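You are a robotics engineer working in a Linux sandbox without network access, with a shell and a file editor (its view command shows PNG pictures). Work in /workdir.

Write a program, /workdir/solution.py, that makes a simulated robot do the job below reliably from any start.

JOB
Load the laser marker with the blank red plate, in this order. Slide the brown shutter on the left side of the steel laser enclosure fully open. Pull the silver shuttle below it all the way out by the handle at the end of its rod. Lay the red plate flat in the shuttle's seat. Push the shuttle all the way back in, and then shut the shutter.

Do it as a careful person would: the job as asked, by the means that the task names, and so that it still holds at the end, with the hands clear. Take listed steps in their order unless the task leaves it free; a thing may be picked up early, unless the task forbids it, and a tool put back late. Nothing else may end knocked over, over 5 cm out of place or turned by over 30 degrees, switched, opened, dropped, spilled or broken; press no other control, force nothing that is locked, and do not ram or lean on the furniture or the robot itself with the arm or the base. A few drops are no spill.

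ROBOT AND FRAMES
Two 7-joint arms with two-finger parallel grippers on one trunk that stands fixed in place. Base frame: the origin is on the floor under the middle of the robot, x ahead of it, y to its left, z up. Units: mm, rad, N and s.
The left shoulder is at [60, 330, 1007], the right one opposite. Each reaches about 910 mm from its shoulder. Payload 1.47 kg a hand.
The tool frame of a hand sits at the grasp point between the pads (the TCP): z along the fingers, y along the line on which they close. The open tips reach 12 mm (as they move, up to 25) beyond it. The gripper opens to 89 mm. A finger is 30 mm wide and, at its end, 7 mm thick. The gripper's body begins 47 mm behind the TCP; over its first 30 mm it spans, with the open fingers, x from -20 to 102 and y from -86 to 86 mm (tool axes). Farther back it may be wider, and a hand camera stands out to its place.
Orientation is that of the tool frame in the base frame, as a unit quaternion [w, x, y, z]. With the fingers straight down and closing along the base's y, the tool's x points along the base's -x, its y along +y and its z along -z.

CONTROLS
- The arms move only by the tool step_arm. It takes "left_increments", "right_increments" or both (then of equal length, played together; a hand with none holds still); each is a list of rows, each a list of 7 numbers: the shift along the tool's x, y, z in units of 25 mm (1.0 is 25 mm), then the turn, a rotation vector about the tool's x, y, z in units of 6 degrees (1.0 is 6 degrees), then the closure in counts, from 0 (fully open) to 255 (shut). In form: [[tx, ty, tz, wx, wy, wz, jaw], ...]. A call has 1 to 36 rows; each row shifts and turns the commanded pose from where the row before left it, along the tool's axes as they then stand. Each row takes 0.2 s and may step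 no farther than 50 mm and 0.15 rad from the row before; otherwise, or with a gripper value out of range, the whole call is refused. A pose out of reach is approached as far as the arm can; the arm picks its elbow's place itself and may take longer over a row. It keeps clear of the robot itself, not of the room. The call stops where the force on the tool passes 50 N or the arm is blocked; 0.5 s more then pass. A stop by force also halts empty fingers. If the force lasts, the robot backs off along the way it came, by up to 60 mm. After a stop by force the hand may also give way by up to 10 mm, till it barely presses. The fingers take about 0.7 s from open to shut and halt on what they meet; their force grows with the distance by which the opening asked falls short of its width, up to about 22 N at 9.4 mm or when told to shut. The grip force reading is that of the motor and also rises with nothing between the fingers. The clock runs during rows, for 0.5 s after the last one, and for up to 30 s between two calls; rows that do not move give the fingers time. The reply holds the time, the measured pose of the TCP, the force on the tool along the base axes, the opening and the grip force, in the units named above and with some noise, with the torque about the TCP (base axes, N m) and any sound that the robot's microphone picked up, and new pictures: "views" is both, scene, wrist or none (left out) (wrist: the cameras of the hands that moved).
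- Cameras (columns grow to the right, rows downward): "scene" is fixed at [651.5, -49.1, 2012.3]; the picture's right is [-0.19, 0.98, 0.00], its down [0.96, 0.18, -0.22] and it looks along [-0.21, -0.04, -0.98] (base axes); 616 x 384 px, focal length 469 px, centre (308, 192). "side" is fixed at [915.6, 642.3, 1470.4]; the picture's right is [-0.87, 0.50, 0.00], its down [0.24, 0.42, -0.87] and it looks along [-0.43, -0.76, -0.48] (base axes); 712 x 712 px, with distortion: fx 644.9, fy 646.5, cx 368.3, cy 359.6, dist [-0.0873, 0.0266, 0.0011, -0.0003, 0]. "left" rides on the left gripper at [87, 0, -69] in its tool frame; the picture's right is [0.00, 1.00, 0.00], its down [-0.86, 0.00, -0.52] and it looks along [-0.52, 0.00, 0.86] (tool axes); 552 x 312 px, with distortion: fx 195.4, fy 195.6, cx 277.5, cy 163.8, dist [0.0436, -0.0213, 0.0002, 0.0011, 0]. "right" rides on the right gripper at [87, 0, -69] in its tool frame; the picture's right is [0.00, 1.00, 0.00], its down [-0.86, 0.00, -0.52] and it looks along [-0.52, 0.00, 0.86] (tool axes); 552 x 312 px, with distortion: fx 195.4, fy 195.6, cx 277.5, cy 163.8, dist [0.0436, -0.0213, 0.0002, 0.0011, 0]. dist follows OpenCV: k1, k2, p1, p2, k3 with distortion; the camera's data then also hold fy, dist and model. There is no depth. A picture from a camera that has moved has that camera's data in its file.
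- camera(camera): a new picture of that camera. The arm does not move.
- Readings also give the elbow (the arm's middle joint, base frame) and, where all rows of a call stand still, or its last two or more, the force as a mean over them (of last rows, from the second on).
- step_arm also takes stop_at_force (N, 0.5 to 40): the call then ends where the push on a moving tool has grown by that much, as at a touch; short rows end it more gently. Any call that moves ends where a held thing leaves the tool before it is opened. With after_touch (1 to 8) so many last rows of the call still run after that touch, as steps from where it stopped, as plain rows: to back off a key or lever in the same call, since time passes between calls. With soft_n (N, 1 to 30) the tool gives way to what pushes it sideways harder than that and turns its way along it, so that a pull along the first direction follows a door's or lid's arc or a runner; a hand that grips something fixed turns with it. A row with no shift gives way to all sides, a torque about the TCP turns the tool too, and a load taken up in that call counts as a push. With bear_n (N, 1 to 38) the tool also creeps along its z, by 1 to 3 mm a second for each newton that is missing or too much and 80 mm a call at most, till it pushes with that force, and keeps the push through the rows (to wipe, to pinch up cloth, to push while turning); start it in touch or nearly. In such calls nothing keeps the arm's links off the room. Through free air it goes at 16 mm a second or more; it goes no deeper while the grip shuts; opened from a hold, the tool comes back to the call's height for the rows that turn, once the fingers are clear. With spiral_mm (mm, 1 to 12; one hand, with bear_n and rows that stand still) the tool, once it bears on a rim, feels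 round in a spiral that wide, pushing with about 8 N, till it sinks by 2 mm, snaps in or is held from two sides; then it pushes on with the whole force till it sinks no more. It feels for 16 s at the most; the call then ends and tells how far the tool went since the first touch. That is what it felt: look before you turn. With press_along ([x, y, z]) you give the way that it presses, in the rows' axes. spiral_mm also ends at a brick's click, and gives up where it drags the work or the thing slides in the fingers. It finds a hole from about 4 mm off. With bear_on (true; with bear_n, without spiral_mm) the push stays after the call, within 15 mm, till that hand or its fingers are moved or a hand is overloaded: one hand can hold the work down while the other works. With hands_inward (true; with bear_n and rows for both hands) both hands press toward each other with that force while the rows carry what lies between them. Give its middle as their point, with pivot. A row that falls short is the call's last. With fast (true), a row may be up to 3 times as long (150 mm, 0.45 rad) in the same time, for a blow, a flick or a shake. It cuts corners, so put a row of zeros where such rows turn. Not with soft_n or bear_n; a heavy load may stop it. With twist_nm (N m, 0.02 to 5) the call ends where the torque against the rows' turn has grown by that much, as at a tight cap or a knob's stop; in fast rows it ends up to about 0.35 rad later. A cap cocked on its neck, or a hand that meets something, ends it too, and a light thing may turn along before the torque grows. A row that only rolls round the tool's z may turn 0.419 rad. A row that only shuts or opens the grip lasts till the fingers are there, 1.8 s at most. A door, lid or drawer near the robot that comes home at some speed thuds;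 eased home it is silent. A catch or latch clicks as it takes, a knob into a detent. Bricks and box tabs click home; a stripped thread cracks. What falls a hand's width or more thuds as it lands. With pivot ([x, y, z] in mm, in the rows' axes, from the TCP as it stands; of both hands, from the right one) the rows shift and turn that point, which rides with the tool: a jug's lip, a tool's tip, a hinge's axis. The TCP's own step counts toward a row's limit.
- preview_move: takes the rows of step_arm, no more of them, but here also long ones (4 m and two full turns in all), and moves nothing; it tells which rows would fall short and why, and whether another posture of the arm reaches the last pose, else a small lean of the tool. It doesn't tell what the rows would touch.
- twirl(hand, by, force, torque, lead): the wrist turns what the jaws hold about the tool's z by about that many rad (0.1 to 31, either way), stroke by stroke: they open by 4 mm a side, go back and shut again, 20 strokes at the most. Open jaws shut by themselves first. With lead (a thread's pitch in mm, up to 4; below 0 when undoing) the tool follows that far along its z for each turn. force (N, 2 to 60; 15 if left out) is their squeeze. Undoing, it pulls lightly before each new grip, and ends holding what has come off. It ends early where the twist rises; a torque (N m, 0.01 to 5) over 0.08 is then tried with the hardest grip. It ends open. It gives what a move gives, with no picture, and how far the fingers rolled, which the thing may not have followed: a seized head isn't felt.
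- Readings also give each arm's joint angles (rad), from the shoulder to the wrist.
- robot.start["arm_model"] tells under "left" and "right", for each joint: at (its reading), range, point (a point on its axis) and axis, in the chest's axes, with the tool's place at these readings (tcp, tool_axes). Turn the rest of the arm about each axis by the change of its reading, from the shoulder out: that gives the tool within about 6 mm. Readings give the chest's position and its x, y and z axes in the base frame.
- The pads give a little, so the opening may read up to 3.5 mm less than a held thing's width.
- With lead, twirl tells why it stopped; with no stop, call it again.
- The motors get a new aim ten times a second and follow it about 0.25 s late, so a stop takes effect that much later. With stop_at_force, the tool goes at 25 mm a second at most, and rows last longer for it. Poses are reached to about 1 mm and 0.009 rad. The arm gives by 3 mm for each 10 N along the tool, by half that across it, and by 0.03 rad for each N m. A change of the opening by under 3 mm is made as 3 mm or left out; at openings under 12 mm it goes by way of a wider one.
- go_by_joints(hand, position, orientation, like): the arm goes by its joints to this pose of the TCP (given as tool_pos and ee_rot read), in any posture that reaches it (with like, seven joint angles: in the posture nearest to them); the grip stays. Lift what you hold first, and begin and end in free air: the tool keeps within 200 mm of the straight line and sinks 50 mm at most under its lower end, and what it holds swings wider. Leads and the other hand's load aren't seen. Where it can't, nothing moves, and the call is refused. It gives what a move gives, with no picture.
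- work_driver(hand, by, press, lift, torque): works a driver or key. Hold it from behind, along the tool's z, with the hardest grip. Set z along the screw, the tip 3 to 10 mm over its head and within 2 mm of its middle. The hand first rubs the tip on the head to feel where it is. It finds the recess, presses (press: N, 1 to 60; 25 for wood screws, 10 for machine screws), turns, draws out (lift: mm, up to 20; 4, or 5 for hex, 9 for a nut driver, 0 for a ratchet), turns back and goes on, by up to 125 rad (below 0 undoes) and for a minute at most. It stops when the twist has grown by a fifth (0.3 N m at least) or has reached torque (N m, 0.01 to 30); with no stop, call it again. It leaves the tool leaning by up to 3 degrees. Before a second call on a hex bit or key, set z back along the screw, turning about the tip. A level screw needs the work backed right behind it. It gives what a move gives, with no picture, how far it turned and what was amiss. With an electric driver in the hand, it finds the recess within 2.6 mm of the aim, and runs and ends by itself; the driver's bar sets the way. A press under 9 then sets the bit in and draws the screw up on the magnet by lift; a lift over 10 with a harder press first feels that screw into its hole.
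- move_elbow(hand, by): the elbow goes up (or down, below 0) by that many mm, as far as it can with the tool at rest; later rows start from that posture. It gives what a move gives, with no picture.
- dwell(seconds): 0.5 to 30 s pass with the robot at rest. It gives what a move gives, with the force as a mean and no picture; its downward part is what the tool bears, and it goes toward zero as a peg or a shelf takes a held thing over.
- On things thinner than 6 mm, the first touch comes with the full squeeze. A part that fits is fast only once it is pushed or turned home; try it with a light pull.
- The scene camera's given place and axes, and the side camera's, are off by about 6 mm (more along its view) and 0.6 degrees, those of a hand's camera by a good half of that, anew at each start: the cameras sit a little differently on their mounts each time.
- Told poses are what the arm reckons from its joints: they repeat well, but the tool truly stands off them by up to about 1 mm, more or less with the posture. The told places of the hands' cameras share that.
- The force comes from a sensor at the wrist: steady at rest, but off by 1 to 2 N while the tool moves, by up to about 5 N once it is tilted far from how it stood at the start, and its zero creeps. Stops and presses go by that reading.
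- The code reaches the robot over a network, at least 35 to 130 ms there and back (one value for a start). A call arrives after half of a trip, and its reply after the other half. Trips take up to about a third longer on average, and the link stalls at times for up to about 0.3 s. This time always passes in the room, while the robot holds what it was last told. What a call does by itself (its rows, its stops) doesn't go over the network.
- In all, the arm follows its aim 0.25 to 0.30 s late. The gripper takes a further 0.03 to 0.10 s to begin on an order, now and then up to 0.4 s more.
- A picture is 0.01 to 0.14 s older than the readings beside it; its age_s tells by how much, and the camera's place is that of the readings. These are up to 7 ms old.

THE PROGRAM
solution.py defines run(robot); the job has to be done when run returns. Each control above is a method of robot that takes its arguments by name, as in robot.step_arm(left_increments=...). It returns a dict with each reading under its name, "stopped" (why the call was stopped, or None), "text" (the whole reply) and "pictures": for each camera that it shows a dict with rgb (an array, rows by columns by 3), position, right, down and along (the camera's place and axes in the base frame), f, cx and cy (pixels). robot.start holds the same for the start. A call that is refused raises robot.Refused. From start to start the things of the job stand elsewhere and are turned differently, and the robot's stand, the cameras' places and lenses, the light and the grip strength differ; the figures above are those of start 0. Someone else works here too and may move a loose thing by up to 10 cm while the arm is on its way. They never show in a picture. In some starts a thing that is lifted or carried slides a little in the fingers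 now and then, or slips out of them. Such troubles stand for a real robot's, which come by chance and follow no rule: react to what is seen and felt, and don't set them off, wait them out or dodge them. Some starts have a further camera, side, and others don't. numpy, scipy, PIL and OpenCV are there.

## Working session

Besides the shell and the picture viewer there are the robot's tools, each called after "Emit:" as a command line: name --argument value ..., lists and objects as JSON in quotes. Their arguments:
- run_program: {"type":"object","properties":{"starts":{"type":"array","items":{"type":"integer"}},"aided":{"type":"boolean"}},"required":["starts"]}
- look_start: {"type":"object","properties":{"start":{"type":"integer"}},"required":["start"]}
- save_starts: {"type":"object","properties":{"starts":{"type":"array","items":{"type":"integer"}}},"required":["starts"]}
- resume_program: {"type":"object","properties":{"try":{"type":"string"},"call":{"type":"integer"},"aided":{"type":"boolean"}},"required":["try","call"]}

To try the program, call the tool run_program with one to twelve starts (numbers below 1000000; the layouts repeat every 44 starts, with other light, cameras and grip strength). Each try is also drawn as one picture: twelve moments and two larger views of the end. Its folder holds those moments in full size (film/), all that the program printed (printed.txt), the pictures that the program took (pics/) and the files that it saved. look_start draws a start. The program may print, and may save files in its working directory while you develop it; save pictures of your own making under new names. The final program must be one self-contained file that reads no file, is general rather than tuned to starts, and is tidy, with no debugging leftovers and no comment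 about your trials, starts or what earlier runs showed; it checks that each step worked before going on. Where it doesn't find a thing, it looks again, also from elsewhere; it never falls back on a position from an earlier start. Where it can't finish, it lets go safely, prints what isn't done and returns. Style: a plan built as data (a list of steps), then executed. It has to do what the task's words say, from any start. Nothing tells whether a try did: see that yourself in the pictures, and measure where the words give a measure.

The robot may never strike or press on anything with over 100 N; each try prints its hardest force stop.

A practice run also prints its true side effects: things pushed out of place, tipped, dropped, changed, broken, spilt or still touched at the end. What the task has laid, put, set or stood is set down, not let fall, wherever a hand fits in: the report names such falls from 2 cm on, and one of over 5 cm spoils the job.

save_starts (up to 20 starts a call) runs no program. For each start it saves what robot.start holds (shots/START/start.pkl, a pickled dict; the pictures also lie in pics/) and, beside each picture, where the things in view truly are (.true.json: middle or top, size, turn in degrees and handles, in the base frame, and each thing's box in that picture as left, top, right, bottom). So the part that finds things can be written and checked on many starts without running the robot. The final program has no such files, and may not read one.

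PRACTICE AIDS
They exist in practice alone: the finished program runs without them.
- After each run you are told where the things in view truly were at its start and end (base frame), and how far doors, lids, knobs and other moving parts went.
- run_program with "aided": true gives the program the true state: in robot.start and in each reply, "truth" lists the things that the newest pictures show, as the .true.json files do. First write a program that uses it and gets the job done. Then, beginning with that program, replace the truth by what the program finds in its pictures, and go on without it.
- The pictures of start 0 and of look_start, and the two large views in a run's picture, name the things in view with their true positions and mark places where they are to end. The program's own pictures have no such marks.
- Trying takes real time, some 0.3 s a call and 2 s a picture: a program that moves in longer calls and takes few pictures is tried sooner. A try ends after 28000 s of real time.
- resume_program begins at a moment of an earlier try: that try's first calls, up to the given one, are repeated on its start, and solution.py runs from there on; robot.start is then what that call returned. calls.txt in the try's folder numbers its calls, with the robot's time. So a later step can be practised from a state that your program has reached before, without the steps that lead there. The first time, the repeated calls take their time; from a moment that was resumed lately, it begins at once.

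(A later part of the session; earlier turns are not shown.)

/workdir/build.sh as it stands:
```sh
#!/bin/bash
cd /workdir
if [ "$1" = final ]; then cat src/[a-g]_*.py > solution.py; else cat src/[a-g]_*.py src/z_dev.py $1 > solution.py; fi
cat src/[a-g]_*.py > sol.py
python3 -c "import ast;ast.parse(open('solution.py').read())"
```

```bash
cd /workdir && cat src/f_plate.py | sed -n 420,500p; cat src/g_plan.py; cat src/z_dev.py; cat x3.py
```

```text
def lies_in_seat(cell):
    """A plate that rides on the seat's rim both juts out over it and stands higher."""
    if cell.plate is None or cell.seat is None:
        return False
    corners = apply(inverse(cell.seat) @ cell.plate, CORNERS)
    jut, height = (np.abs(corners[:, :2]) - SEAT_SIZE / 2).max(), corners[:, 2].max()
    return bool(jut < 0.8 and jut + height < 1.2 and height > -3)


def seat_poses(cell, way):
    """The tool poses that take the held plate along a way into the seat."""
    arm = cell.worker
    plates = [shifted(cell.seat @ pose(rotvec=UP * turn), offset) for offset, turn in way]
    poses = [leaned(arm, [plate @ inverse(arm.held)], [plate[:3, 3]])[0] for plate in plates]
    if arm.assess([shifted(T, 5 * UP) for T in poses], PLATE[1], arm.held)[1].min() < 0:
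        raise Failure("the plate sits too awkwardly in the fingers")
    return poses


def lay_plate(cell, way):
    arm = cell.worker
    arm.travel(seat_poses(cell, way)[0])
    see_held_plate(arm)
    arm.run_through(paced([arm.aim, *cell.station @ seat_poses(cell, way)[:-1]], 10))
    for looks in range(4):
        see_held_plate(arm)
        goal = seat_poses(cell, way[-1:])[0]
        if looks and np.linalg.norm((goal - arm.tool())[:2, 3]) < 0.7:
            break
        arm.move(goal @ inverse(arm.tool()) @ arm.aimed(), pace=4, stop_at_force=5)
    set_down(arm, shifted(arm.aimed(), -UP * way[-1][0][2]), 61)


def nudge_plate(cell):
    """Draw a plate that lies on the tray toward its place in the seat, with the fingertips on its face."""
    short = cell.plate[1, 3] - cell.seat[1, 3]
    offset = 0 if short > 30 else 22 + np.clip(-short, 0, 18)
    target = shifted(cell.seat, AHEAD * max(22 - offset, 0))

    def press_pose(plate):
        plate = seen_from_end(plate, plate[1, 0])
        point = apply(plate, [offset, 0, 0])
        return leaned(cell.worker, [fingertip_pose(point, 0, bearing(plate[:, 0]))], [point])[0]

    def end_pose(plate):
        return press_pose(shifted(target, 1.5 * unit((target - plate)[:3, 3] * [1, 1, 0])))

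    slide_plate(cell, cell.worker, press_pose, end_pose)


def see_plate_in_seat(cell):
    view, camera = view_seat(cell)
    patch = patch_on_table(view, view.is_red(), camera)
    cell.plate = fit_plate(view, camera, cell.seat, FREE, 3)[0]
    if cell.plate is None and patch is not None:
        cell.plate = locate_plate(view, camera, patch, None)


def load_plate(cell):
    bring_plate_near(cell)
    if cell.plate is None or not (lies_on_tray(cell) or plate_is_in_reach(cell)):
        return
    if cell.shuttle != SHUTTLE_TRAVEL or cell.shuttle_jogged:
        slide_shuttle(cell, SHUTTLE_TRAVEL)
    if lies_on_tray(cell):
        nudge_plate(cell)
    else:
        way = WAY_IN[-2:] if lies_on_shuttle(cell) else WAY_IN
        pick_plate(cell, cell.worker, LOADING_GRIPS[np.argmin(loading_effort(cell, [cell.plate])[0])])
        lay_plate(cell, way)
    see_plate_in_seat(cell)
# ---------------------------------------------------------------- the plan

Step = namedtuple("Step", "name action check tries")

PLAN = [
    Step("find the laser marker", find_station, station_is_measured, 3),
    Step("have the red plate within reach", bring_plate_near, plate_is_in_reach, 12),
    Step("slide the shutter fully open", partial(slide_shutter, height=SHUTTER_TRAVEL),
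         partial(shutter_is_at, height=SHUTTER_TRAVEL), 3),
    Step("pull the shuttle all the way out", partial(slide_shuttle, out=SHUTTLE_TRAVEL), shuttle_is_out, 3),
    Step("lay the red plate flat in the seat", load_plate, lies_in_seat, 18),
    Step("push the shuttle all the way in", partial(slide_shuttle, out=0.0), shuttle_is_in, 3),
    Step("shut the shutter", partial(slide_shutter, height=0.0), partial(shutter_is_at, height=0.0), 3),
    Step("take the hands clear", park_hands, hands_are_clear, 3),
]


def attempt(cell, action):
    """What an action gives, or None if it fails."""
    try:
        return action(cell)
    except (Failure, cell.robot.Refused) as trouble:
        print(f"  {trouble}")
        return None


def carry_out(cell, step):
    """Try a step until its check holds. Tells whether it does."""
    def act_and_check(cell):
        step.action(cell)
        return step.check(cell)

    for _ in range(step.tries):
        if attempt(cell, act_and_check):
            return True
        attempt(cell, back_off)
    return False


def run(robot):
    cell = Cell(robot)
    for number, step in enumerate(PLAN):
        print(step.name)
        if not carry_out(cell, step):
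            for action in (put_plate_aside, let_go, back_off, park_hands):
                attempt(cell, action)
            print("Not done:", "; ".join(left.name for left in PLAN[number:]))
            return
    print("The laser marker is loaded.")


# ======== development logging
import pickle as _pk, sys as _sys, time as _time
np.set_printoptions(precision=2, suppress=True, linewidth=220)
_call = Cell.call
_shots = []
_log = open('log.txt', 'w')
def _chain():
    f = _sys._getframe(2); n = []
    while f is not None:
        if f.f_code.co_filename.endswith('solution.py') and f.f_code.co_name not in ('follow', 'run_through', 'run', 'look', '_run', '<lambda>', '<listcomp>', 'attempt', 'carry_out', 'act_and_check', 'g'): n.append(f.f_code.co_name)
        f = f.f_back
    return '<'.join(n[:3])
def _say(*a):
    print(*a, file=_log); _log.flush()
def _logged(self, control, **k):
    r = _call(self, control, **k)
    S = inverse(self.station) if self.station is not None else np.eye(4)
    if control == 'camera':
        p = dict(r['pictures'][k['camera']]); arm = next((a for a in self.arms if a.name == k['camera']), None)
        p.update(cam=k['camera'], tag=_chain(), station=self.station, truth=r.get('truth'), mount=arm and arm.mount, tool=arm and arm.told(), held=arm and arm.held, t=r.get('t'), shutter=self.shutter, shuttle=self.shuttle, seat=self.seat, width=arm and float(arm.read('width')), plate=self.plate)
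        _shots.append(p)
        tr = [(t['name'][-7:], t['now']) if 'now' in t else (apply(S, t['centre']).round(1).tolist(), t['yaw'], t.get('tilt')) for t in r.get('truth') or [] if 'now' in t or t['name'] == 'blank plate']
        _say('  pic', len(_shots) - 1, k['camera'], _chain(), tr or '')
    elif control == 'go_by_joints':
        a = next(a for a in self.arms if a.name == k['hand'])
        _say('%.1f' % r['t'], a.name[0], 'untwist', 0, (S @ a.told())[:3, 3].round(1), 'q', a.read('joint angles'), r['stopped'] or '')
    else:
        for a in self.arms:
            rows = k.get(a.name + '_increments')
            if rows:
                T = S @ a.told()
                extra = [t for t in r['text'].split('\n') if not t.startswith(('left_', 'right_', 't:', 'chest', 'stopped', 'stops so')) and 'joints allow' not in t]
                _say('%.1f' % r['t'], a.name[0], _chain(), len(rows), T[:3, 3].round(1), 'q', a.read('joint angles'), 'F', S[:3, :3] @ a.read('force'), 'w', a.read('width'), 'room %.0f/%.0f' % ((a.clearance()[0], a.room(a.read('joint angles'), np.array([[0, 0, -215., 42]]))[0]) if self.station is not None else (0, 0)), (r['stopped'] or '')[:75], extra or '')
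    return r
Cell.call = _logged
def _spy(name, show):
    f = globals()[name]
    def g(*a, **k):
        t = _time.process_time(); r = f(*a, **k); _say('    ', name, show(r, *a), 'cpu %.1f' % (_time.process_time() - t)); return r
    globals()[name] = g
def _p(T): return None if T is None else (T[:3, 3].round(1), np.degrees([np.arcsin(T[2, 0]), np.arcsin(T[2, 1]), bearing(T[:, 0])]).round(1))
_spy('fit_plate', lambda r, *a: (_p(r[0]), round(r[1], 2)) if r[1] else None)
_spy('handover_spot', lambda r, *a: _p(r))
_spy('poses_from_corners', lambda r, *a: [_p(T) for T in r])
_spy('fit_outline', lambda r, *a: (r[0] * np.where(np.array(a[3]) < 0.5, 57.3, 1), r[1].mean(axis=1)))
_pick = pick_plate
def pick_plate(cell, arm, grip):
    _say('    pick', arm.name, grip, _p(cell.plate), 'blue', _p(cell.blue_plate)); return _pick(cell, arm, grip)
_rake = rake_plate
def rake_plate(cell, arm, stroke, shift):
    _say('    rake', arm.name, stroke[:2], np.degrees(stroke[2:]), shift, _p(cell.plate)); return _rake(cell, arm, stroke, shift)
_nudge = nudge_plate
def nudge_plate(cell):
    _say('    nudge', _p(cell.plate)); return _nudge(cell)
_run = run
_print = print
def print(*a, **k):
    _print(*a, **k)
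    if 'file' not in k: _say('##', *a)
def run(robot):
    try: _run(robot)
    finally: _pk.dump(_shots, open('shots.pkl', 'wb'))

# ======== experiment: let the plate go on the way in, at one place after another
_lay = lay_plate
_rows = []
_since = [0]
_load = load_plate
def load_plate(cell):
    _since[0] += 1
    if _since[0] > 14:
        raise SystemExit('STUCK')
    return _load(cell)
PLAN[4] = PLAN[4]._replace(action=load_plate, tries=70)
def lay_plate(cell, way):
    seed = int(np.asarray(cell.robot.start['pictures']['scene']['rgb']).astype(np.int64).sum())
    if not _rows:
        _rows.append(np.random.default_rng(seed).uniform(9, 12))
    if len(way) < 3 or _rows[-1] > 24:
        return _lay(cell, way)
    arm = cell.worker
    arm.travel(seat_poses(cell, way)[0])
    see_held_plate(arm)
    goals = paced([arm.aim, *cell.station @ seat_poses(cell, way)[:-1]], 10)
    k = min(_rows[-1], len(goals) - 1.01)
    step = inverse(goals[int(k)]) @ goals[int(k) + 1]
    arm.run_through(goals[:int(k) + 1] + [goals[int(k)] @ pose(step[:3, 3] * (k % 1), rotvec_of(step) * (k % 1))])
    _rows.append(k + 3)
    held = arm.held
    print('DROP at row %.1f' % k, (arm.tool() @ held)[:3, 3].round(0), 'after', _since[0])
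    _since[0] = 0
    arm.grip(62)
    arm.held = held
    arm.opening = 0
    arm.follow([arm.aim] * 2)
_run0 = _run
def _run(robot):
    try: _run0(robot)
    except SystemExit: print('STUCK')
```

```bash
cd /workdir && cat src/d_move.py src/e_station.py
```

```text
# ---------------------------------------------------------------- moving

ROWS_A_CALL = 36
ROW_TURN = 0.11
TRAVEL_PACE = 32.0
CARRY_PACE = 16.0
TRAVEL_MARGIN = 18.0
TIGHT_MARGIN = 12.0


class Cell:
    """The robot, its latest readings, and what is known of the room."""

    def __init__(self, robot):
        self.robot = robot
        self.readings = dict(robot.start)
        self.views = [View(picture) for picture in robot.start["pictures"].values()]
        self.station = self.seat = None
        self.measured = False
        self.shutter = self.shuttle = 0.0
        self.shuttle_jogged = False
        self.plate = self.blue_plate = self.worker = None
        self.plate_hint = None
        self.arms = [Arm(self, name) for name in ("left", "right")]

    def call(self, control, **arguments):
        reply = getattr(self.robot, control)(**arguments)
        self.readings.update(reply)
        return reply

    def look(self, camera):
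        return View(self.call("camera", camera=camera)["pictures"][camera])

    def fixed_cameras(self):
        return [name for name in ("scene", "side") if name in self.robot.start["pictures"]]

    def other(self, arm):
        return self.arms[1 - self.arms.index(arm)]

    def holder(self):
        return next((arm for arm in self.arms if arm.held is not None), None)

    def distance(self, points, shuttle=None):
        """The distance from points to the nearest thing of the room, with the shuttle as it is or as given."""
        shuttle = self.shuttle if shuttle is None else shuttle
        boxes = np.vstack([FIXED_BOXES, np.add(SHUTTER_BOXES, [0, 0, 0, 0, self.shutter, self.shutter]),
                           np.add(SHUTTLE_BOXES, [0, 0, shuttle, shuttle, 0, 0])])
        nearest = box_distance(points, boxes)
        if self.blue_plate is not None:
            a, b = PLATE[:2] / 2
            box = np.array([[-a, a, -b, b, -PLATE[2], 5]])
            nearest = np.minimum(nearest, box_distance(apply(inverse(self.blue_plate), points), box))
        return nearest


class Arm:
    """One arm with its hand and its camera."""

    def __init__(self, cell, name):
        self.cell, self.name = cell, name
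        self.linkage = Linkage(cell.robot.start, name)
        self.aim = self.told()
        self.opening = OPEN
        self.held = None
        self.mount = np.eye(4)
        self.tried = []

    def read(self, what):
        return np.array(self.cell.readings[f"{self.name}_{what}"], float)

    def told(self):
        """The measured tool pose in the base frame."""
        return pose(self.read("tool_pos"), Rotation.from_quat(np.roll(self.read("ee_rot"), -1)).as_rotvec())

    def tool(self):
        return inverse(self.cell.station) @ self.told()

    def aimed(self):
        return inverse(self.cell.station) @ self.aim

    def shoulder(self):
        return apply(inverse(self.cell.station), self.linkage.shoulder)

    def look(self):
        """A picture from the hand's camera, and that camera's pose."""
        view = self.cell.look(self.name)
        camera = inverse(self.cell.station) @ view.pose @ self.mount
        hand = hand_spheres(self.read("width"))
        hand = hand[hand[:, 0] < 20]
        handle = [(0, self.cell.shuttle - 2, z) for z in (975, 988)]
        view.screens = np.c_[apply(inverse(camera), np.vstack([apply(self.tool(), hand[:, :3]), handle])),
                             np.r_[hand[:, 3] + 2, 19, 19]]
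        return view, camera

    def room(self, q, hand, shuttle=None):
        """For each posture, the room left between the station and this arm with a given hand."""
        centres, radii = self.linkage.spheres(q, hand)
        return (self.cell.distance(apply(inverse(self.cell.station), centres), shuttle) - radii).min(axis=1)

    def clearance(self, q=None):
        """For each posture, or the present one, the room left to the station and the other arm as they are."""
        q = self.read("joint angles") if q is None else q
        hand = hand_spheres(self.read("width"), self.held)
        centres, radii = self.linkage.spheres(q, hand)
        room = self.room(q, hand)
        other = self.cell.other(self)
        its_centres, its_radii = other.linkage.spheres(other.read("joint angles"), hand_spheres(OPEN))
        for centre, radius in zip(its_centres[0], its_radii):
            if radius > 20:
                room = np.minimum(room, (np.linalg.norm(centres - centre, axis=2) - radii - radius).min(axis=1))
        return room

    def assess(self, poses, opening, held=None, shuttle=None):
        """The postures for tool poses and the room left in each; far below zero where out of reach."""
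        q, reached = self.linkage.postures(self.cell.station @ np.array(poses))
        room = np.full(len(q), -1000.0)
        if reached.any():
            room[reached] = self.room(q[reached], hand_spheres(opening, held), shuttle)
        return q, room

    def follow(self, goals, **options):
        """Go through poses given in the base frame, one a row. Tells whether the robot stopped early."""
        if self.cell.station is not None:
            room = self.room(self.linkage.track(goals, self.read("joint angles")), NO_HAND)
            if room.min() < min(room[0] - 2, 0):
                raise Failure(f"the {self.name} arm's elbow or wrist would touch the station")
        jaw = int(np.clip(round((OPEN - self.opening) / 0.35), 0, 255)) if self.opening else 255
        stopped = False
        for first in range(0, len(goals), ROWS_A_CALL):
            part = np.array([self.aim, *goals[first:first + ROWS_A_CALL]])
            steps = inverse(part[:-1]) @ part[1:]
            rows = np.hstack([steps[:, :3, 3] / 25, np.degrees(rotvec_of(steps)) / 6]).tolist()
            increments = {f"{self.name}_increments": [row + [jaw] for row in rows]}
            stopped = bool(self.cell.call("step_arm", **increments, **options)["stopped"])
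            self.aim = self.told() if stopped else part[-1]
            if stopped:
                break
        if self.held is not None and self.read("width") < PLATE[1] - 10:
            self.cell.plate, self.cell.plate_hint = None, (self.tool() @ self.held)[:3, 3] * [1, 1, 0] + UP * TABLE
            self.held = None
            raise Failure("the plate left the fingers")
        return stopped

    def line(self, goal, pace):
        """Poses in the base frame on the straight way from the commanded pose to a goal."""
        step = inverse(self.aimed()) @ goal
        shift, turn = step[:3, 3], rotvec_of(step)
        count = int(max(np.linalg.norm(shift) / pace, np.linalg.norm(turn) / ROW_TURN)) + 1
        return [self.aim @ pose(shift * k / count, turn * k / count) for k in range(1, count + 1)]

    def run_through(self, goals, **options):
        if self.follow(goals, **options):
            raise Failure(f"the {self.name} arm met something on its way")
        if np.linalg.norm((self.told() - self.aim)[:3, 3]) > 8:
            raise Failure(f"the {self.name} arm fell short of its goal")

    def move(self, goal, pace=12.0, **options):
        self.run_through(self.line(goal, pace), **options)

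    def feel(self, goal, force, pace=1.0):
        """Go straight toward a goal until the push grows by a force. Tells whether it did."""
        return self.follow(self.line(goal, pace), stop_at_force=force)

    def grip(self, opening):
        """Set the fingers to an opening, or shut them with 0. Gives the opening that they reach."""
        if opening:
            self.held = None
        self.opening = opening
        self.follow([self.aim] * 2)
        for _ in range(2):
            if opening and abs(self.read("width") - opening) > 3:
                self.follow([self.aim] * 3)
        return float(self.read("width"))

    def withdraw(self, shifts):
        """Shift the hand by the first of these shifts if its way is free, else by the one with the most room."""
        goals = np.array([shifted(self.aimed(), shift * share) for shift in shifts for share in np.arange(1, 7) / 6])
        here = np.tile(self.read("joint angles"), (len(goals), 1))
        q, reached = self.linkage.solve(self.cell.station @ goals, here)
        room = np.where(reached, np.minimum(self.clearance(q), 10), -100).reshape(len(shifts), -1)
        score = room.min(axis=1) + room.mean(axis=1) + 100 * (room.min(axis=1) > 3) * (np.arange(len(shifts)) == 0)
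        self.move(shifted(self.aimed(), shifts[np.argmax(score > score.max() - 1)]), pace=8, stop_at_force=10)

    def stretch(self, q0, q1, margin):
        """Postures on a way between two on which the TCP goes straight, or None if it is not free."""
        ends = self.linkage.forward([q0, q1])[0][:, :3, 3]
        count = int(max(np.linalg.norm(ends[1] - ends[0]) / 14, np.abs(q1 - q0).max() / 0.08)) + 2
        q = np.linspace(q0, q1, count)
        goals = self.linkage.forward(q)[0]
        goals[:, :3, 3] = np.linspace(*ends, count)
        q, reached = self.linkage.solve(goals, q)
        if not reached.all() or np.abs(np.diff(q, axis=0)).max() > 0.25 or self.clearance(q).min() < margin:
            return None
        return q

    def route(self, q0, q1, margin, rise):
        """Free stretches from one posture to another, by way of up to two others at most `rise` higher; or None."""
        margin = min(margin, self.clearance([q0, q1]).min() - 2)
        direct = self.stretch(q0, q1, margin)
        if direct is not None:
            return [direct]
        chance = np.random.default_rng(0)
        ends = self.linkage.forward([q0, q1])[0][:, :3, 3]
        share = np.clip(chance.uniform(-0.3, 1.3, (400, 1)), 0, 1)
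        q = q0 + share * (q1 - q0)
        goals = self.linkage.forward(q)[0]
        aside = chance.normal(0, 1, (400, 3)) * chance.uniform(15, 170, (400, 1))
        aside[:, 2] = chance.uniform(0, rise, 400)
        goals[:, :3, 3] = ends[0] + share * (ends[1] - ends[0]) + aside
        q, reached = self.linkage.solve(goals, q)
        room = self.clearance(q)
        length = np.linalg.norm(goals[:, None, :3, 3] - ends, axis=2).sum(axis=1)
        order = [k for k in np.argsort(length - 3 * np.minimum(room, 45)) if reached[k] and room[k] > margin + 3]
        openings, closings = [], []
        for k in order[:40] + order[40::6]:
            first, last = self.stretch(q0, q[k], margin), self.stretch(q[k], q1, margin)
            if first is not None and last is not None:
                return [first, last]
            openings += [(q[k], first)] * (first is not None)
            closings += [(q[k], last)] * (last is not None)
        for (a, first), (b, last) in itertools.product(openings[::3], closings[::3]):
            middle = self.stretch(a, b, margin)
            if middle is not None:
                return [first, middle, last]
        return None

    def swing_elbow(self, q):
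        """Take another posture with the tool where it is, if there is room for that and the robot agrees."""
        if self.clearance(np.linspace(self.read("joint angles"), q, 9)).min() < 8:
            return
        try:
            reply = self.cell.call("go_by_joints", hand=self.name, like=q.tolist(),
                                   position=self.read("tool_pos").tolist(), orientation=self.read("ee_rot").tolist())
        except self.cell.robot.Refused:
            return
        self.aim = self.told()
        if reply["stopped"]:
            raise Failure(f"the {self.name} arm met something as it swung its elbow")

    def traverse(self, postures):
        """Go along a stretch. The elbow strays from the planned postures, so an empty hand stops to bring it back."""
        while len(postures) > 1:
            poses = self.linkage.forward(postures)[0]
            foreseen = self.linkage.track(poses[1:], self.read("joint angles"))
            stray = (foreseen - postures)[:, 2]
            amiss = (np.abs(stray - stray[0]) > 0.4) | (self.room(foreseen, NO_HAND) < 10)
            last = max(np.argmax(amiss), 1) if amiss.any() and self.held is None else len(postures) - 1
            self.run_through(paced([self.aim, *poses[1:last + 1]], TRAVEL_PACE if self.held is None else CARRY_PACE))
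            if self.held is None and abs(stray[last]) > 0.2:
                self.swing_elbow(postures[last])
            postures = postures[last:]

    def travel(self, goal):
        """Go to a pose through free air, round whatever is in the way; with the plate, keep low."""
        for forearm_roll in (0.0, 2.0, -2.0):
            q, reached = self.linkage.postures((self.cell.station @ goal)[None], forearm_roll)
            if reached[0] and self.clearance(q)[0] > 0:
                break
        else:
            raise Failure(f"the {self.name} arm has no room at its goal")
        low, high = [(TIGHT_MARGIN, 10), (TIGHT_MARGIN, 80)], [(TRAVEL_MARGIN, 250), (TIGHT_MARGIN, 150)]
        ways = high if self.held is None else low
        stretches = next(filter(None, (self.route(self.read("joint angles"), q[0], *way) for way in ways)), None)
        if stretches is None:
            raise Failure(f"there is no free way for the {self.name} arm")
        for postures in stretches:
            self.traverse(postures)
        self.aim = self.told()


def paced(poses, pace):
    """The way through closely spaced poses, cut into rows of even effort that start and end gently."""
    poses = np.array(poses)
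    steps = inverse(poses[:-1]) @ poses[1:]
    turns = rotvec_of(steps)
    effort = np.maximum(np.linalg.norm(steps[:, :3, 3], axis=1) / pace, np.linalg.norm(turns, axis=1) / ROW_TURN)
    effort = np.r_[0, np.cumsum(effort + 1e-6)]
    sizes = np.r_[0.5, np.ones(int(effort[-1])), 0.5]
    marks = np.interp(np.cumsum(sizes) / sizes.sum() * effort[-1], effort, np.arange(len(poses)))
    index = np.minimum(marks.astype(int), len(steps) - 1)
    return [poses[k] @ pose(steps[k, :3, 3] * f, turns[k] * f) for k, f in zip(index, marks - index)]


# ---------------------------------------------------------------- getting clear

def park(arm):
    """Take a hand high up and out to its own side."""
    side = 1 if arm.name == "left" else -1
    ways = [heading(side * np.radians(angle)) for angle in (50, 30, 70, 10, 90)]
    spots = [arm.linkage.shoulder + 270 * way + 290 * UP for way in ways]
    poses = [inverse(arm.cell.station) @ tool_pose(spot, -UP, heading(bearing(way) + np.pi / 2))
             for spot, way in zip(spots, ways)]
    if min(np.linalg.norm((arm.tool() - T)[:3, 3]) for T in poses) > 20:
        arm.travel(poses[np.argmax(np.minimum(arm.assess(poses, OPEN)[1], 70))])


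def make_way_for(arm):
    park(arm.cell.other(arm))


def park_hands(cell):
    for arm in cell.arms:
        park(arm)


def hands_are_clear(cell):
    return all(arm.clearance()[0] > TRAVEL_MARGIN for arm in cell.arms)


def back_off(cell):
    """Draw the hands back from whatever they are close to, letting go of all but the plate."""
    for arm in cell.arms if cell.station is not None else []:
        if arm.clearance()[0] < 12:
            if arm.held is None and arm.opening == 0:
                arm.grip(min(arm.read("width") + 14, OPEN))
            back = -arm.aimed()[:3, 2]
            arm.withdraw([40 * back] + [30 * back + 30 * way for way in COMPASS])


# ---------------------------------------------------------------- finding the station

SURVEY = [((-140, 150, 1130), 90), ((-130, 50, 1060), 150), ((-80, 40, 1040), 30), ((-70, 40, 1030), 90)]


def leaned(arm, poses, pivots=None):
    """The poses, tipped about the station's y axis as little as the arm's reach asks for."""
    pivots = [T[:3, 3] for T in poses] if pivots is None else pivots
    outward = AHEAD * np.sign(arm.shoulder()[0])
    for angle in np.radians([0, 2, 4, 6, 8, 11, 14, 18, 23, 30]):
        tipped = [pose(p, outward * angle) @ shifted(T, -p) for T, p in zip(poses, pivots)]
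        q, reached = arm.linkage.postures(arm.cell.station @ np.array(tipped))
        if reached.all() and q[:, 3].min() > STRAIGHTEST_ELBOW + 0.06:
            return tipped
    raise Failure(f"the {arm.name} arm does not reach far enough")


def glance_round(cell):
    """Pictures from all cameras, and from the hands' again after they have rolled a little."""
    views = [cell.look(name) for name in cell.fixed_cameras()]
    for arm in cell.arms:
        views.append(cell.look(arm.name))
        roll = -np.sign(arm.read("joint angles")[6]) * arm.linkage.sense
        arm.run_through([arm.aim @ pose(rotvec=UP * roll * ROW_TURN * k) for k in range(1, 8)])
        views.append(cell.look(arm.name))
    return views


def spot_station(cell):
    """Find the station to a few centimetres, and choose the arm that works it."""
    for _ in range(3):
        station, score = rough_station(cell.views)
        if score > 0.62:
            cell.station = station
            cell.worker = min(cell.arms, key=lambda arm: np.linalg.norm(arm.shoulder()[:2]))
            return
        cell.views += glance_round(cell)
    raise Failure("the laser marker is not in sight")


def survey_station(cell):
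    """Measure the station's place, and how the working hand's camera sits, from several close views."""
    arm = cell.worker
    outline = Outline(GREEN_BORDERS, TABLE, 4.0)
    spread = [20, 20, 0.03] + [3] * 3 + [0.006] * 3
    sights = []

    def place(x, view):
        return inverse(view.pose @ pose(x[3:6], x[6:])) @ cell.station @ pose([x[0], x[1], 0], UP * x[2])

    for position, azimuth in SURVEY:
        arm.travel(leaned(arm, [tool_pose(position, -UP, heading(np.radians(azimuth)))])[0])
        view = cell.look(arm.name)
        cell.views.append(view)
        if not sights:
            closer = rough_station([view])[0]
            change = inverse(cell.station) @ closer
            if np.linalg.norm(change[:3, 3]) < 60 and np.linalg.norm(rotvec_of(change)) < 0.1:
                cell.station = closer
        spans = (8, 4, 4) if sights else (20, 10, 5, 4)
        sights.append((view, view.green_over_red()))
        x, confirmed = fit_outline(outline, sights, place, spread, spans, 3.0)
        if confirmed[0].mean() < 0.4:
            raise Failure("the borders of the covering do not show where they should")
        cell.station = cell.station @ pose([x[0], x[1], 0], UP * x[2])
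        arm.mount = pose(x[3:6], x[6:])
    cell.measured = confirmed.mean() > 0.35


def find_station(cell):
    spot_station(cell)
    make_way_for(cell.worker)
    survey_station(cell)


def station_is_measured(cell):
    return cell.measured


# ---------------------------------------------------------------- shutter and shuttle

SHUTTER_HAND = tool_pose(SHUTTER_GRIP, heading(np.radians(-40)), AHEAD)
SHUTTLE_HAND = tool_pose(SHUTTLE_GRIP, (0, -0.12, -1), AHEAD)
SEAT_VIEW = tool_pose((0, 12, 1000), -UP, AHEAD)
HANDLE_OPENING = 46.0
HANDLE_WIDTH = (17.0, 31.0)


def holds_handle(arm):
    return HANDLE_WIDTH[0] < arm.read("width") < HANDLE_WIDTH[1]


def take_handle(arm, grip, stand_off):
    make_way_for(arm)
    arm.grip(HANDLE_OPENING)
    arm.travel(stand_off)
    arm.move(grip, stop_at_force=8)
    arm.grip(0)
    if not holds_handle(arm):
        raise Failure("the handle is not between the fingers")


def slide_to_stop(arm, grip, way, end):
    """Move a held handle along its way and ease it onto its stop at `end`. Gives how far along it is."""
    sense = 1 if end else -1
    for force in (12, 20):
        if not arm.feel(shifted(grip, way * (end - 6 * sense)), force, pace=9):
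            arm.feel(shifted(grip, way * (end + 20 * sense)), force, pace=0.9)
        along = (arm.tool() - grip)[:3, 3] @ way
        if sense * (along - end) > -3:
            break
    if not holds_handle(arm):
        raise Failure("the handle left the fingers")
    return along


def slide_shutter(cell, height):
    arm = cell.worker
    sense = 1 if height else -1
    grip = shifted(SHUTTER_HAND, UP * cell.shutter)
    back = -50 * SHUTTER_HAND[:3, 2] + 10 * UP
    take_handle(arm, grip, shifted(grip, back))
    along = slide_to_stop(arm, SHUTTER_HAND, UP, height)
    arrived = sense * (along - height) > -3
    if height and not arrived:
        arm.feel(shifted(SHUTTER_HAND, -8 * UP), 8, pace=10)
    cell.shutter = height if arrived else max((arm.tool() - SHUTTER_HAND)[2, 3], 0.0)
    arm.grip(HANDLE_OPENING)
    arm.move(shifted(arm.aimed(), back))
    if not arrived:
        raise Failure(f"the shutter stuck {abs(along - height):.0f} mm before its stop")


def shutter_is_at(cell, height):
    """See whether the shutter's brown pane covers the steel wall above the doorway."""
    view, camera = cell.worker.look()

    def blue(x0, x1):
        points = list(itertools.product(np.linspace(x0, x1, 9), [-96], np.linspace(1055, 1100, 9)))
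        return np.nanmedian(view.sample(view.rgb[..., 2], apply(inverse(camera), points)))

    is_open = blue(0, 45) < 0.72 * blue(140, 172)
    if is_open != (cell.shutter > SHUTTER_TRAVEL / 2):
        cell.shutter = SHUTTER_TRAVEL * is_open
    return cell.shutter == height


def slide_shuttle(cell, out):
    arm = cell.worker
    sense = 1 if out else -1
    home = leaned(arm, [SHUTTLE_HAND, shifted(SHUTTLE_HAND, AHEAD * (SHUTTLE_TRAVEL + 9))])[0]

    def stand_off():
        return shifted(home, AHEAD * (cell.shuttle + (45 if cell.shuttle < SHUTTLE_TRAVEL / 2 else -45)) + 26 * UP)

    take_handle(arm, shifted(home, AHEAD * cell.shuttle), stand_off())
    along = slide_to_stop(arm, home, AHEAD, out)
    arrived = sense * (along - out) > -4
    cell.shuttle, cell.shuttle_jogged = out if arrived else along, False
    arm.grip(HANDLE_OPENING)
    arm.move(stand_off())
    if not arrived:
        raise Failure(f"the shuttle stuck {abs(along - out):.0f} mm before its stop")


def view_seat(cell):
    """A picture of the drawn-out seat from close above it."""
    arm = cell.worker
    arm.grip(PINCH_OPENING)
    goal, before = leaned(arm, [SEAT_VIEW, shifted(SEAT_VIEW, [0, 15, 12])])
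    if np.linalg.norm((arm.tool() - goal)[:3, 3]) > 30:
        arm.travel(before)
    arm.move(goal, stop_at_force=8)
    return arm.look()


def shuttle_is_out(cell):
    """Find the seat where it stands when the shuttle is out, and note its exact place."""
    view, camera = view_seat(cell)
    outline = Outline.rectangle(SEAT_SIZE)
    outline.points -= UP
    seat = pose(SEAT, UP * np.pi / 2)
    in_camera = inverse(camera) @ seat
    x, confirmed = fit_outline(outline, [(view, -view.rgb.mean(axis=2))],
                               lambda x, _: in_camera @ pose(x[:3], UP * x[3]), [3, 3, 0.5, 0.005], (4, 3, 3), 3.0)
    cell.seat = seat @ pose(x[:3], UP * x[3])
    return confirmed.mean() > 0.35


def shuttle_is_in(cell):
    """See whether the red plate shows inside the enclosure, where the seat of the pushed-in shuttle is."""
    view, camera = cell.worker.look()
    inside = shifted(cell.seat, -AHEAD * SHUTTLE_TRAVEL)
    points = apply(inverse(camera) @ inside, Outline.rectangle(PLATE / 2).points)
    return cell.shuttle == 0 and np.nanmean(view.sample(view.is_red(), points)) > 0.4
```

```bash
cd /workdir && cat src/b_view.py src/c_arm.py
```

```text
# ---------------------------------------------------------------- pictures

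class View:
    """One picture, with its camera's lens and its told pose in the base frame."""

    def __init__(self, picture):
        self.rgb = cv2.GaussianBlur(np.asarray(picture["rgb"], np.float32), (0, 0), 0.7)
        self.pose = pose(picture["position"])
        axes = np.stack([picture["right"], picture["down"], picture["along"]], axis=1)
        self.pose[:3, :3] = Rotation.from_matrix(axes).as_matrix()
        self.focal = np.array([picture["f"], picture.get("fy") or picture["f"]])
        self.centre = np.array([picture["cx"], picture["cy"]])
        self.dist = np.zeros(5) if picture.get("dist") is None else np.asarray(picture["dist"], float)
        self.screens = np.zeros((0, 4))

    def pixels(self, points):
        """Where points in the camera's frame show; far outside the picture if they cannot."""
        depth = np.maximum(points[..., 2], 1e-3)
        x, y = points[..., 0] / depth, points[..., 1] / depth
        k1, k2, p1, p2, k3 = self.dist
        r = np.minimum(x * x + y * y, 3.0)
        gain = 1 + k1 * r + k2 * r ** 2 + k3 * r ** 3
        bent = np.stack([x * gain + 2 * p1 * x * y + p2 * (r + 2 * x * x),
                         y * gain + 2 * p2 * x * y + p1 * (r + 2 * y * y)], axis=-1)
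        return np.where(r[..., None] < 3.0, self.centre + self.focal * bent, -100.0)

    def sample(self, image, points):
        """The image's values at points in the camera's frame, NaN outside the picture."""
        at = self.pixels(points)
        return map_coordinates(image, [at[..., 1], at[..., 0]], order=1, cval=np.nan)

    def shows(self, points):
        """Which points in the camera's frame lie in the picture and behind none of the spheres in `screens`."""
        at = self.pixels(points)
        inside = ((at > 4) & (at < np.array(self.rgb.shape[1::-1]) - 5)).all(axis=1)
        centres, radii = self.screens[:, :3], self.screens[:, 3]
        nearest = np.clip(points @ centres.T / (points * points).sum(axis=1)[:, None], 0, 1)
        return inside & (np.linalg.norm(nearest[..., None] * points[:, None] - centres, axis=2) > radii).all(axis=1)

    def from_above(self, image, camera, centre, half, step):
        """The image as laid on a level square around centre; rows run along y, columns along x."""
        ticks = np.arange(-half, half + step / 2, step)
        x, y = np.meshgrid(ticks, ticks)
        points = np.stack([x, y, np.zeros_like(x)], axis=-1) + centre
        return self.sample(image, apply(inverse(camera), points))

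    def green_over_red(self):
        return self.rgb[..., 1] - self.rgb[..., 0]

    def is_green(self):
        r, g, b = np.moveaxis(self.rgb, -1, 0)
        return ((g - r > 0.22 * g + 6) & (g > 0.93 * b)).astype(np.float32)

    def is_red(self):
        r, g, b = np.moveaxis(self.rgb, -1, 0)
        return ((r - g > 0.42 * r + 6) & (r - b > 0.35 * r) & (g - b < 0.2 * (r - g))).astype(np.float32)

    def is_blue(self):
        r, g, b = np.moveaxis(self.rgb, -1, 0)
        return ((b - r > 0.35 * b + 6) & (b - g > 0.22 * b)).astype(np.float32)


def rough_station(views):
    """The station's pose in the base frame from the pattern of its green covering, and a score."""
    step, half = 8.0, 1400.0
    layers = np.array([v.from_above(v.is_green(), v.pose, UP * TABLE, half, step) for v in views])
    seen = np.nan_to_num(1.3 * np.fmax.reduce(layers) - 0.3).astype(np.float32)
    ticks = np.arange(-100, 101) * step
    x, y = np.meshgrid(ticks, ticks)
    pattern = np.zeros(x.shape, np.float32)
    for parts, weight in ((GREEN_PARTS, 1.0), (BARE_PARTS, -2.0)):
        for x0, x1, y0, y1 in parts:
            pattern[(x >= x0) & (x < x1) & (y >= y0) & (y < y1)] = weight
    pattern *= 1 + 2 * ((np.abs(x) < 300) & (np.abs(y) < 100))
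    seen = np.pad(seen, 100)

    def match(yaw):
        spin = cv2.getRotationMatrix2D((100, 100), -np.degrees(yaw), 1)
        scores = cv2.matchTemplate(seen, cv2.warpAffine(pattern, spin, x.shape), cv2.TM_CCORR)
        _, best, _, at = cv2.minMaxLoc(scores)
        return best, yaw, np.array(at) * step - half

    yaw = max(map(match, np.radians(np.arange(0, 360, 4))), key=lambda m: m[0])[1]
    best, yaw, at = max(map(match, yaw + np.radians(np.arange(-4, 4.1, 0.5))), key=lambda m: m[0])
    return pose([*at, 0], UP * yaw), best / (pattern[pattern > 0].sum() - 0.3 * pattern[pattern < 0].sum())


class Outline:
    """Points along straight borders on a level plane, each with its border's direction."""

    def __init__(self, borders, height, spacing):
        points, along = [], []
        for x0, y0, x1, y1 in borders:
            a, b = np.array([x0, y0, height]), np.array([x1, y1, height])
            count = int(np.linalg.norm(b - a) / spacing) + 1
            points.append(np.linspace(a, b, count))
            along.append(np.tile(unit(b - a), (count, 1)))
        self.points, self.along = np.vstack(points), np.vstack(along)

    @classmethod
    def rectangle(cls, size, spacing=2.0, corner=5.0):
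        a, b = size[0] / 2, size[1] / 2
        return cls([(corner - a, -b, a - corner, -b), (a, corner - b, a, b - corner),
                    (a - corner, b, corner - a, b), (-a, b - corner, -a, corner - b)], 0.0, spacing)

    def keep(self, which):
        self.points, self.along = self.points[which], self.along[which]

    def trace(self, view, image, in_camera, span, least):
        """Near each point, find where the image rises most to the border's left.

        Gives the indices of the points with a rise of at least `least` a pixel, and the rays there.
        """
        left = np.cross(UP, self.along)
        offsets = np.linspace(-span, span, 49)
        probes = apply(in_camera, self.points[:, None] + offsets[:, None] * left[:, None])
        at = view.pixels(probes)
        pitch = np.linalg.norm(np.diff(at, axis=1), axis=-1) + 1e-9
        rise = np.diff(view.sample(image, probes), axis=1) / pitch
        inside = np.isfinite(rise).all(axis=1)
        rise = np.nan_to_num(rise)
        peak = rise.argmax(axis=1)[:, None]
        top = np.take_along_axis(rise, peak, axis=1)
        near = np.abs(np.arange(rise.shape[1]) - peak) * pitch < 2.5
        weight = np.maximum(rise - 0.5 * top, 0) * near + 1e-9
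        found = (weight * (offsets[1:] + offsets[:-1]) / 2).sum(axis=1) / weight.sum(axis=1)
        good = np.flatnonzero(inside & (top[:, 0] > least) & (np.abs(found) < 0.9 * span))
        return good, unit(apply(in_camera, self.points[good] + found[good, None] * left[good]))

    def misses(self, view, in_camera, good, rays):
        """By how many pixels the rays miss their borders."""
        normals = unit(np.cross(apply(in_camera, self.points[good]), self.along[good] @ in_camera[:3, :3].T))
        return (normals * rays).sum(axis=1) * view.focal[0]


def fit_outline(outline, sights, place, spread, spans, least):
    """Fit parameters so that an outline lies on the borders seen in several pictures.

    sights are pairs of a view and an image; place(parameters, view) is the outline's pose in that
    camera; spread is how far each parameter is expected to be from zero. Gives the parameters and,
    for each picture, which of the outline's points were confirmed.
    """
    spread = np.asarray(spread, float)
    x = np.zeros(len(spread))
    for span in spans:
        traces = [outline.trace(view, image, place(x, view), span, least) for view, image in sights]

        def misses(x):
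            return [outline.misses(view, place(x, view), *trace) for (view, _), trace in zip(sights, traces)]

        def cost(x):
            scale = 0.12 * span
            soft = [np.sign(m) * scale * np.sqrt(np.log1p((m / scale) ** 2)) for m in misses(x)]
            return np.concatenate(soft + [x / spread])

        x = least_squares(cost, x, x_scale=spread, max_nfev=25).x
    confirmed = np.zeros((len(sights), len(outline.points)), bool)
    for row, (good, _), miss in zip(confirmed, traces, misses(x)):
        row[good] = np.abs(miss) < 1.0
    return x, confirmed


def coloured_patch(view, mask, camera, half, step, within=None):
    """The points of a mask's largest patch as laid on the plane z = 0, or None if it is too small."""
    laid = np.nan_to_num(view.from_above(mask, camera, np.zeros(3), half, step)) > 0.5
    if within is not None:
        ticks = np.arange(laid.shape[0]) * step - half
        laid &= ((ticks > within[0]) & (ticks < within[1])) & ((ticks > within[2]) & (ticks < within[3]))[:, None]
    reach = np.ones((int(24 / step) | 1,) * 2, np.uint8)
    count, labels = cv2.connectedComponents(cv2.dilate(laid.astype(np.uint8), reach))
    areas = np.bincount(labels[laid], minlength=count) * step ** 2
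    if areas.max() < 0.2 * PLATE[0] * PLATE[1]:
        return None
    return (np.argwhere(laid & (labels == areas.argmax()))[:, ::-1] * step - half).astype(np.float32)


def box_round(patch):
    """The pose of the smallest rectangle round a patch, and by how much it is smaller than a plate."""
    centre, size, angle = cv2.minAreaRect(patch)
    yaw = np.radians(angle + 90 * (size[0] < size[1]))
    return pose([*centre, 0], UP * yaw), PLATE[:2] - np.sort(size)[::-1]


def poses_from_corners(patch, camera):
    """The poses, at any height and tilt, in which a plate would cast this patch on the plane z = 0."""
    hull = cv2.convexHull(patch)
    shapes = (cv2.approxPolyDP(hull, share * cv2.arcLength(hull, True), True) for share in (0.02, 0.04, 0.06))
    corners = next((shape[:, 0] for shape in shapes if len(shape) == 4), None)
    if corners is None:
        return []
    rays = apply(inverse(camera), np.c_[corners, np.zeros(4)])
    found = []
    for first in (0, 1):
        seen = np.roll(rays[:, :2] / rays[:, 2:], first, axis=0)
        _, turns, shifts, misses = cv2.solvePnPGeneric(CORNERS, seen, np.eye(3), None, flags=cv2.SOLVEPNP_IPPE)
        found += [(float(miss[0]), camera @ pose(shift[:, 0], turn[:, 0]))
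                  for turn, shift, miss in zip(turns, shifts, misses)]
    return [T for miss, T in sorted(found, key=lambda option: option[0]) if miss < 0.03 and T[2, 2] > 0.1]


def fit_plate(view, camera, guess, spread, sides=2):
    """The red plate's pose near a guess, and the share of its edges that bear it out; None, 0 if too few do.

    A plate's frame lies in the middle of its top face, with x along its length.
    """
    outline = Outline.rectangle(PLATE)
    in_camera = inverse(camera) @ guess
    eye = inverse(in_camera)[:3, 3]
    flank_shows = ((eye - outline.points) * np.cross(UP, outline.along)).sum(axis=1) < 0
    outline.points[flank_shows, 2] -= PLATE[2]
    outline.keep(view.shows(apply(in_camera, outline.points)))
    if len(outline.points) < 30:
        return None, 0
    x, confirmed = fit_outline(outline, [(view, -view.green_over_red())],
                               lambda x, _: in_camera @ pose(x[:3], x[3:]), spread, (9, 5, 3, 3), 3.0)
    found = np.array([confirmed[0, outline.along @ way > 0.9].sum() >= 6 for way in COMPASS[::2]])
    if confirmed.mean() < 0.6 or found.sum() < sides or not (found[0::2].any() and found[1::2].any()):
        return None, 0
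    plate = guess @ pose(x[:3], x[3:])
    round_it = apply(inverse(camera) @ plate, Outline.rectangle(PLATE + 14).points)
    return (plate, confirmed.mean()) if np.nansum(view.sample(view.is_red(), round_it)) < 3 else (None, 0)


# ---------------------------------------------------------------- the arm's build

FINGER_HALF = 15.0
CAMERA = np.array([87.0, 0.0, -69.0])
OPEN = 88.8
PINCH_OPENING = 66.0
STRAIGHTEST_ELBOW = 0.58
ELBOW_ASIDE = 0.3
NO_HAND = np.zeros((0, 4))


def tip_length(opening):
    """How far the fingertips reach beyond the TCP."""
    return 55 * np.sqrt(1 - (opening / 110 - 0.15) ** 2) - 29.4


def hand_spheres(opening, held=None):
    """Spheres (x, y, z, radius) in the tool frame that cover the hand and a plate held in it."""
    tip, half = tip_length(opening), opening / 2
    spheres = [(0, 0, -68, 24), (90, 0, -78, 24), (65, 0, -110, 10), (45, 0, -135, 10),
               (0, 0, -175, 42), (0, 0, -215, 42), (0, 0, -255, 44)]
    for s in (-1, 1):
        spheres += [(x, s * (half + 3.5), tip - 4, 4.5) for x in (-11, 0, 11)]
        spheres += [(x, s * (half + 5), tip - z, 8) for x in (-8, 8) for z in (16, 30)]
        spheres += [(0, s * (half + 14), -25, 16), (0, s * (half + 22), -48, 20), (0, s * 38, -68, 24),
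                    (0, s * 25, -100, 33), (0, s * 18, -135, 40), (-40, s * 8, -90, 16), (-40, s * 8, -106, 16)]
    if held is not None:
        rim = apply(held, Outline.rectangle(PLATE, 17, 0).points - UP)
        spheres += [(*point, 2) for point in rim]
    return np.array(spheres, float)


class Linkage:
    """One arm's kinematics in the base frame. All methods work on many postures at once."""

    def __init__(self, start, name):
        model = start["arm_model"][name]
        chest = pose(start["chest position"], Rotation.from_matrix(np.transpose(start["chest axes"])).as_rotvec())
        self.zero = np.array(model["at"])
        self.low, self.high = np.array(model["range"]).T + [[0.12], [-0.12]]
        self.low[3] = STRAIGHTEST_ELBOW
        self.points = apply(chest, model["point"])
        self.axes = unit(model["axis"]) @ chest[:3, :3].T
        self.tool = chest @ pose(model["tcp"], Rotation.from_matrix(np.transpose(model["tool_axes"])).as_rotvec())
        self.shoulder = self.points[0]
        self.sense = np.sign(self.axes[0, 2])
        self.rest = np.array([0, 0, -self.sense * ELBOW_ASIDE, 0, 0, 0, 0])

    def forward(self, q):
        """Tool poses, and a point on each joint's axis and its direction."""
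        q = np.atleast_2d(q)
        turns = Rotation.from_rotvec(((q - self.zero)[..., None] * self.axes).reshape(-1, 3)).as_matrix()
        turns = turns.reshape(len(q), 7, 3, 3)
        T = np.tile(np.eye(4), (len(q), 1, 1))
        points, axes = np.empty((2, len(q), 7, 3))
        for i in range(7):
            points[:, i] = T[:, :3, :3] @ self.points[i] + T[:, :3, 3]
            axes[:, i] = T[:, :3, :3] @ self.axes[i]
            T[:, :3, :3] = T[:, :3, :3] @ turns[:, i]
            T[:, :3, 3] = points[:, i] - T[:, :3, :3] @ self.points[i]
        return T @ self.tool, points, axes

    def solve(self, goals, q, rounds=14, tidy=0):
        """Postures near q that reach the goals, and which do. The first `tidy` rounds untwist the arm."""
        q = np.array(q, float)
        low, high = np.minimum(self.low, q), np.maximum(self.high, q)
        for k in range(rounds):
            T, points, axes = self.forward(q)
            turn = rotvec_of(goals[:, :3, :3] @ T[:, :3, :3].transpose(0, 2, 1))
            error = np.hstack([(goals - T)[:, :3, 3] / 300, turn])
            if k >= tidy and np.abs(error).max() < 3e-4:
                break
            Jt = np.concatenate([np.cross(axes, T[:, None, :3, 3] - points) / 300, axes], axis=2)
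            J = Jt.transpose(0, 2, 1)
            pull = (0.5 * (k < tidy) * (self.rest - q) * [0, 0, 1, 0, 0.1, 0, 0])[..., None]
            step = (pull + Jt @ np.linalg.solve(J @ Jt + 4e-4 * np.eye(6), error[..., None] - J @ pull))[..., 0]
            step *= np.minimum(1, 0.4 / (np.abs(step).max(axis=1, keepdims=True) + 1e-9))
            q = np.clip(q + step, low, high)
        return q, np.abs(error).max(axis=1) < 2e-3

    def track(self, goals, q):
        """The postures that the robot takes from q through the goals: it turns its joints as little as it can."""
        postures = [np.atleast_2d(q)]
        for goal in goals:
            postures.append(self.solve(goal[None], postures[-1], rounds=4)[0])
        return np.vstack(postures)

    def postures(self, goals, forearm_roll=0.0):
        """Postures for the goals with the elbow up and away from the enclosure, and which goals they reach."""
        out = goals[:, :3, 3] - 150 * goals[:, :3, 2] - self.shoulder
        bend = np.interp(np.linalg.norm(out, axis=1), (300, 700), (2.5, 1.0))
        q = np.zeros((len(goals), 7))
        q[:, 0], q[:, 1], q[:, 3] = self.sense * np.arctan2(out[:, 1], out[:, 0]), 1.6 - 0.8 * bend, bend
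        q[:, 4], q[:, 5] = forearm_roll, 1.1
        own = self.forward(q)[0]
        swing = np.cross(goals[:, :3, 2], own[:, :3, 2])
        swing *= (np.arccos(np.clip((goals[:, :3, 2] * own[:, :3, 2]).sum(axis=1), -1, 1))
                  / (np.linalg.norm(swing, axis=1) + 1e-9))[:, None]
        camera_side = Rotation.from_rotvec(swing).apply(goals[:, :3, 0])
        roll = np.arctan2((camera_side * own[:, :3, 1]).sum(axis=1), (camera_side * own[:, :3, 0]).sum(axis=1))
        q[:, 6] = np.clip(self.sense * roll, self.low[6], self.high[6])
        q, reached = self.solve(goals, q, rounds=26, tidy=16)
        return q, reached & (np.abs(q - self.rest)[:, 2] < 0.6)

    def spheres(self, q, hand):
        """Centres and radii of spheres that cover the arm, given those of its hand."""
        T, points, axes = self.forward(q)
        axes = axes * self.sense
        shoulder, elbow, wrist = points[:, 1], points[:, 3], points[:, 5]
        links = [(shoulder + 130 * axes[:, 2] + 30 * axes[:, 1], 80)]
        links += [(elbow + aside * axes[:, 3], 52) for aside in (-55, 0, 55)]
        links += [(wrist - back * axes[:, 4] + aside * axes[:, 3], radius)
                  for back, aside, radius in ((255, -55, 52), (255, -5, 52), (205, 0, 50), (155, 0, 48))]
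        links += [((elbow + wrist - 255 * axes[:, 4]) / 2 - 65 * axes[:, 3], 46)]
        links += [(wrist - back * axes[:, 4] + aside * axes[:, 5], radius)
                  for back, aside, radius in ((110, -40, 40), (60, -60, 38), (0, -45, 46), (0, 5, 48))]
        centres = np.concatenate([np.stack([centre for centre, _ in links], axis=1),
                                  hand[:, :3] @ T[:, :3, :3].transpose(0, 2, 1) + T[:, None, :3, 3]], axis=1)
        return centres, np.r_[[radius for _, radius in links], hand[:, 3]]


def box_distance(points, boxes):
    """The distance from each point to the nearest box."""
    nearest = np.full(points.shape[:-1], np.inf)
    for box in boxes:
        outside = np.maximum(np.maximum(box[0::2] - points, points - box[1::2]), 0)
        nearest = np.minimum(nearest, np.einsum("...i,...i", outside, outside))
    return np.sqrt(nearest)
```

```bash
cd /workdir && ./build.sh && cat lg.sh sm.sh && ls runs | tail -20
```

```text
#!/bin/bash
# lg.sh RUN [from] [to]
grep -v "fit_outline" runs/$1*/log.txt | sed "s/('shutter', \([-0-9.]*\))/sh\1/; s/('shuttle', \([-0-9.]*\))/su\1/; s/array//g; s/stopped in row \([0-9]*\) ([a-z]* hand)/STOP\1/; s/the force on the tool changed by as much as//; s/  */ /g; s/cpu 0.[01]//" | cut -c1-${W:-220} | sed -n "${2:-1},${3:-999}p"
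#!/bin/bash
# sm.sh RUN : short story of a run
for d in runs/$1; do echo "=== $d"; grep -E "^##|^    +(pick|rake|nudge)|pic |slide_to_stop<slide_shuttle" $d/log.txt | sed "s/('shutter', \([-0-9.]*\)), //; s/('shuttle', \([-0-9.]*\))/su\1/; s/array//g; s/, (\[[-0-9., ]*\], -90.0, 0)\]$//; s/ blue .*//; s/  */ /g" | awk -v from="${2:-DROP}" '$0~from{on=1} /push the shuttle all the way in$/{on=0} on{ if($1=="pic"){ i=index($0,"[su"); s=substr($0,i); if(i>0 && s!=last && $0!~/see_held/){print "      truth " s; last=s} } else print substr($0,1,150) }'; done
024_start1
024_start10
024_start12
024_start13
024_start15
024_start19
024_start2
024_start20
024_start21
024_start28
024_start29
024_start7
025_start1
025_start10
025_start2
025_start21
025_start34
025_start41
025_start43
025_start7
```

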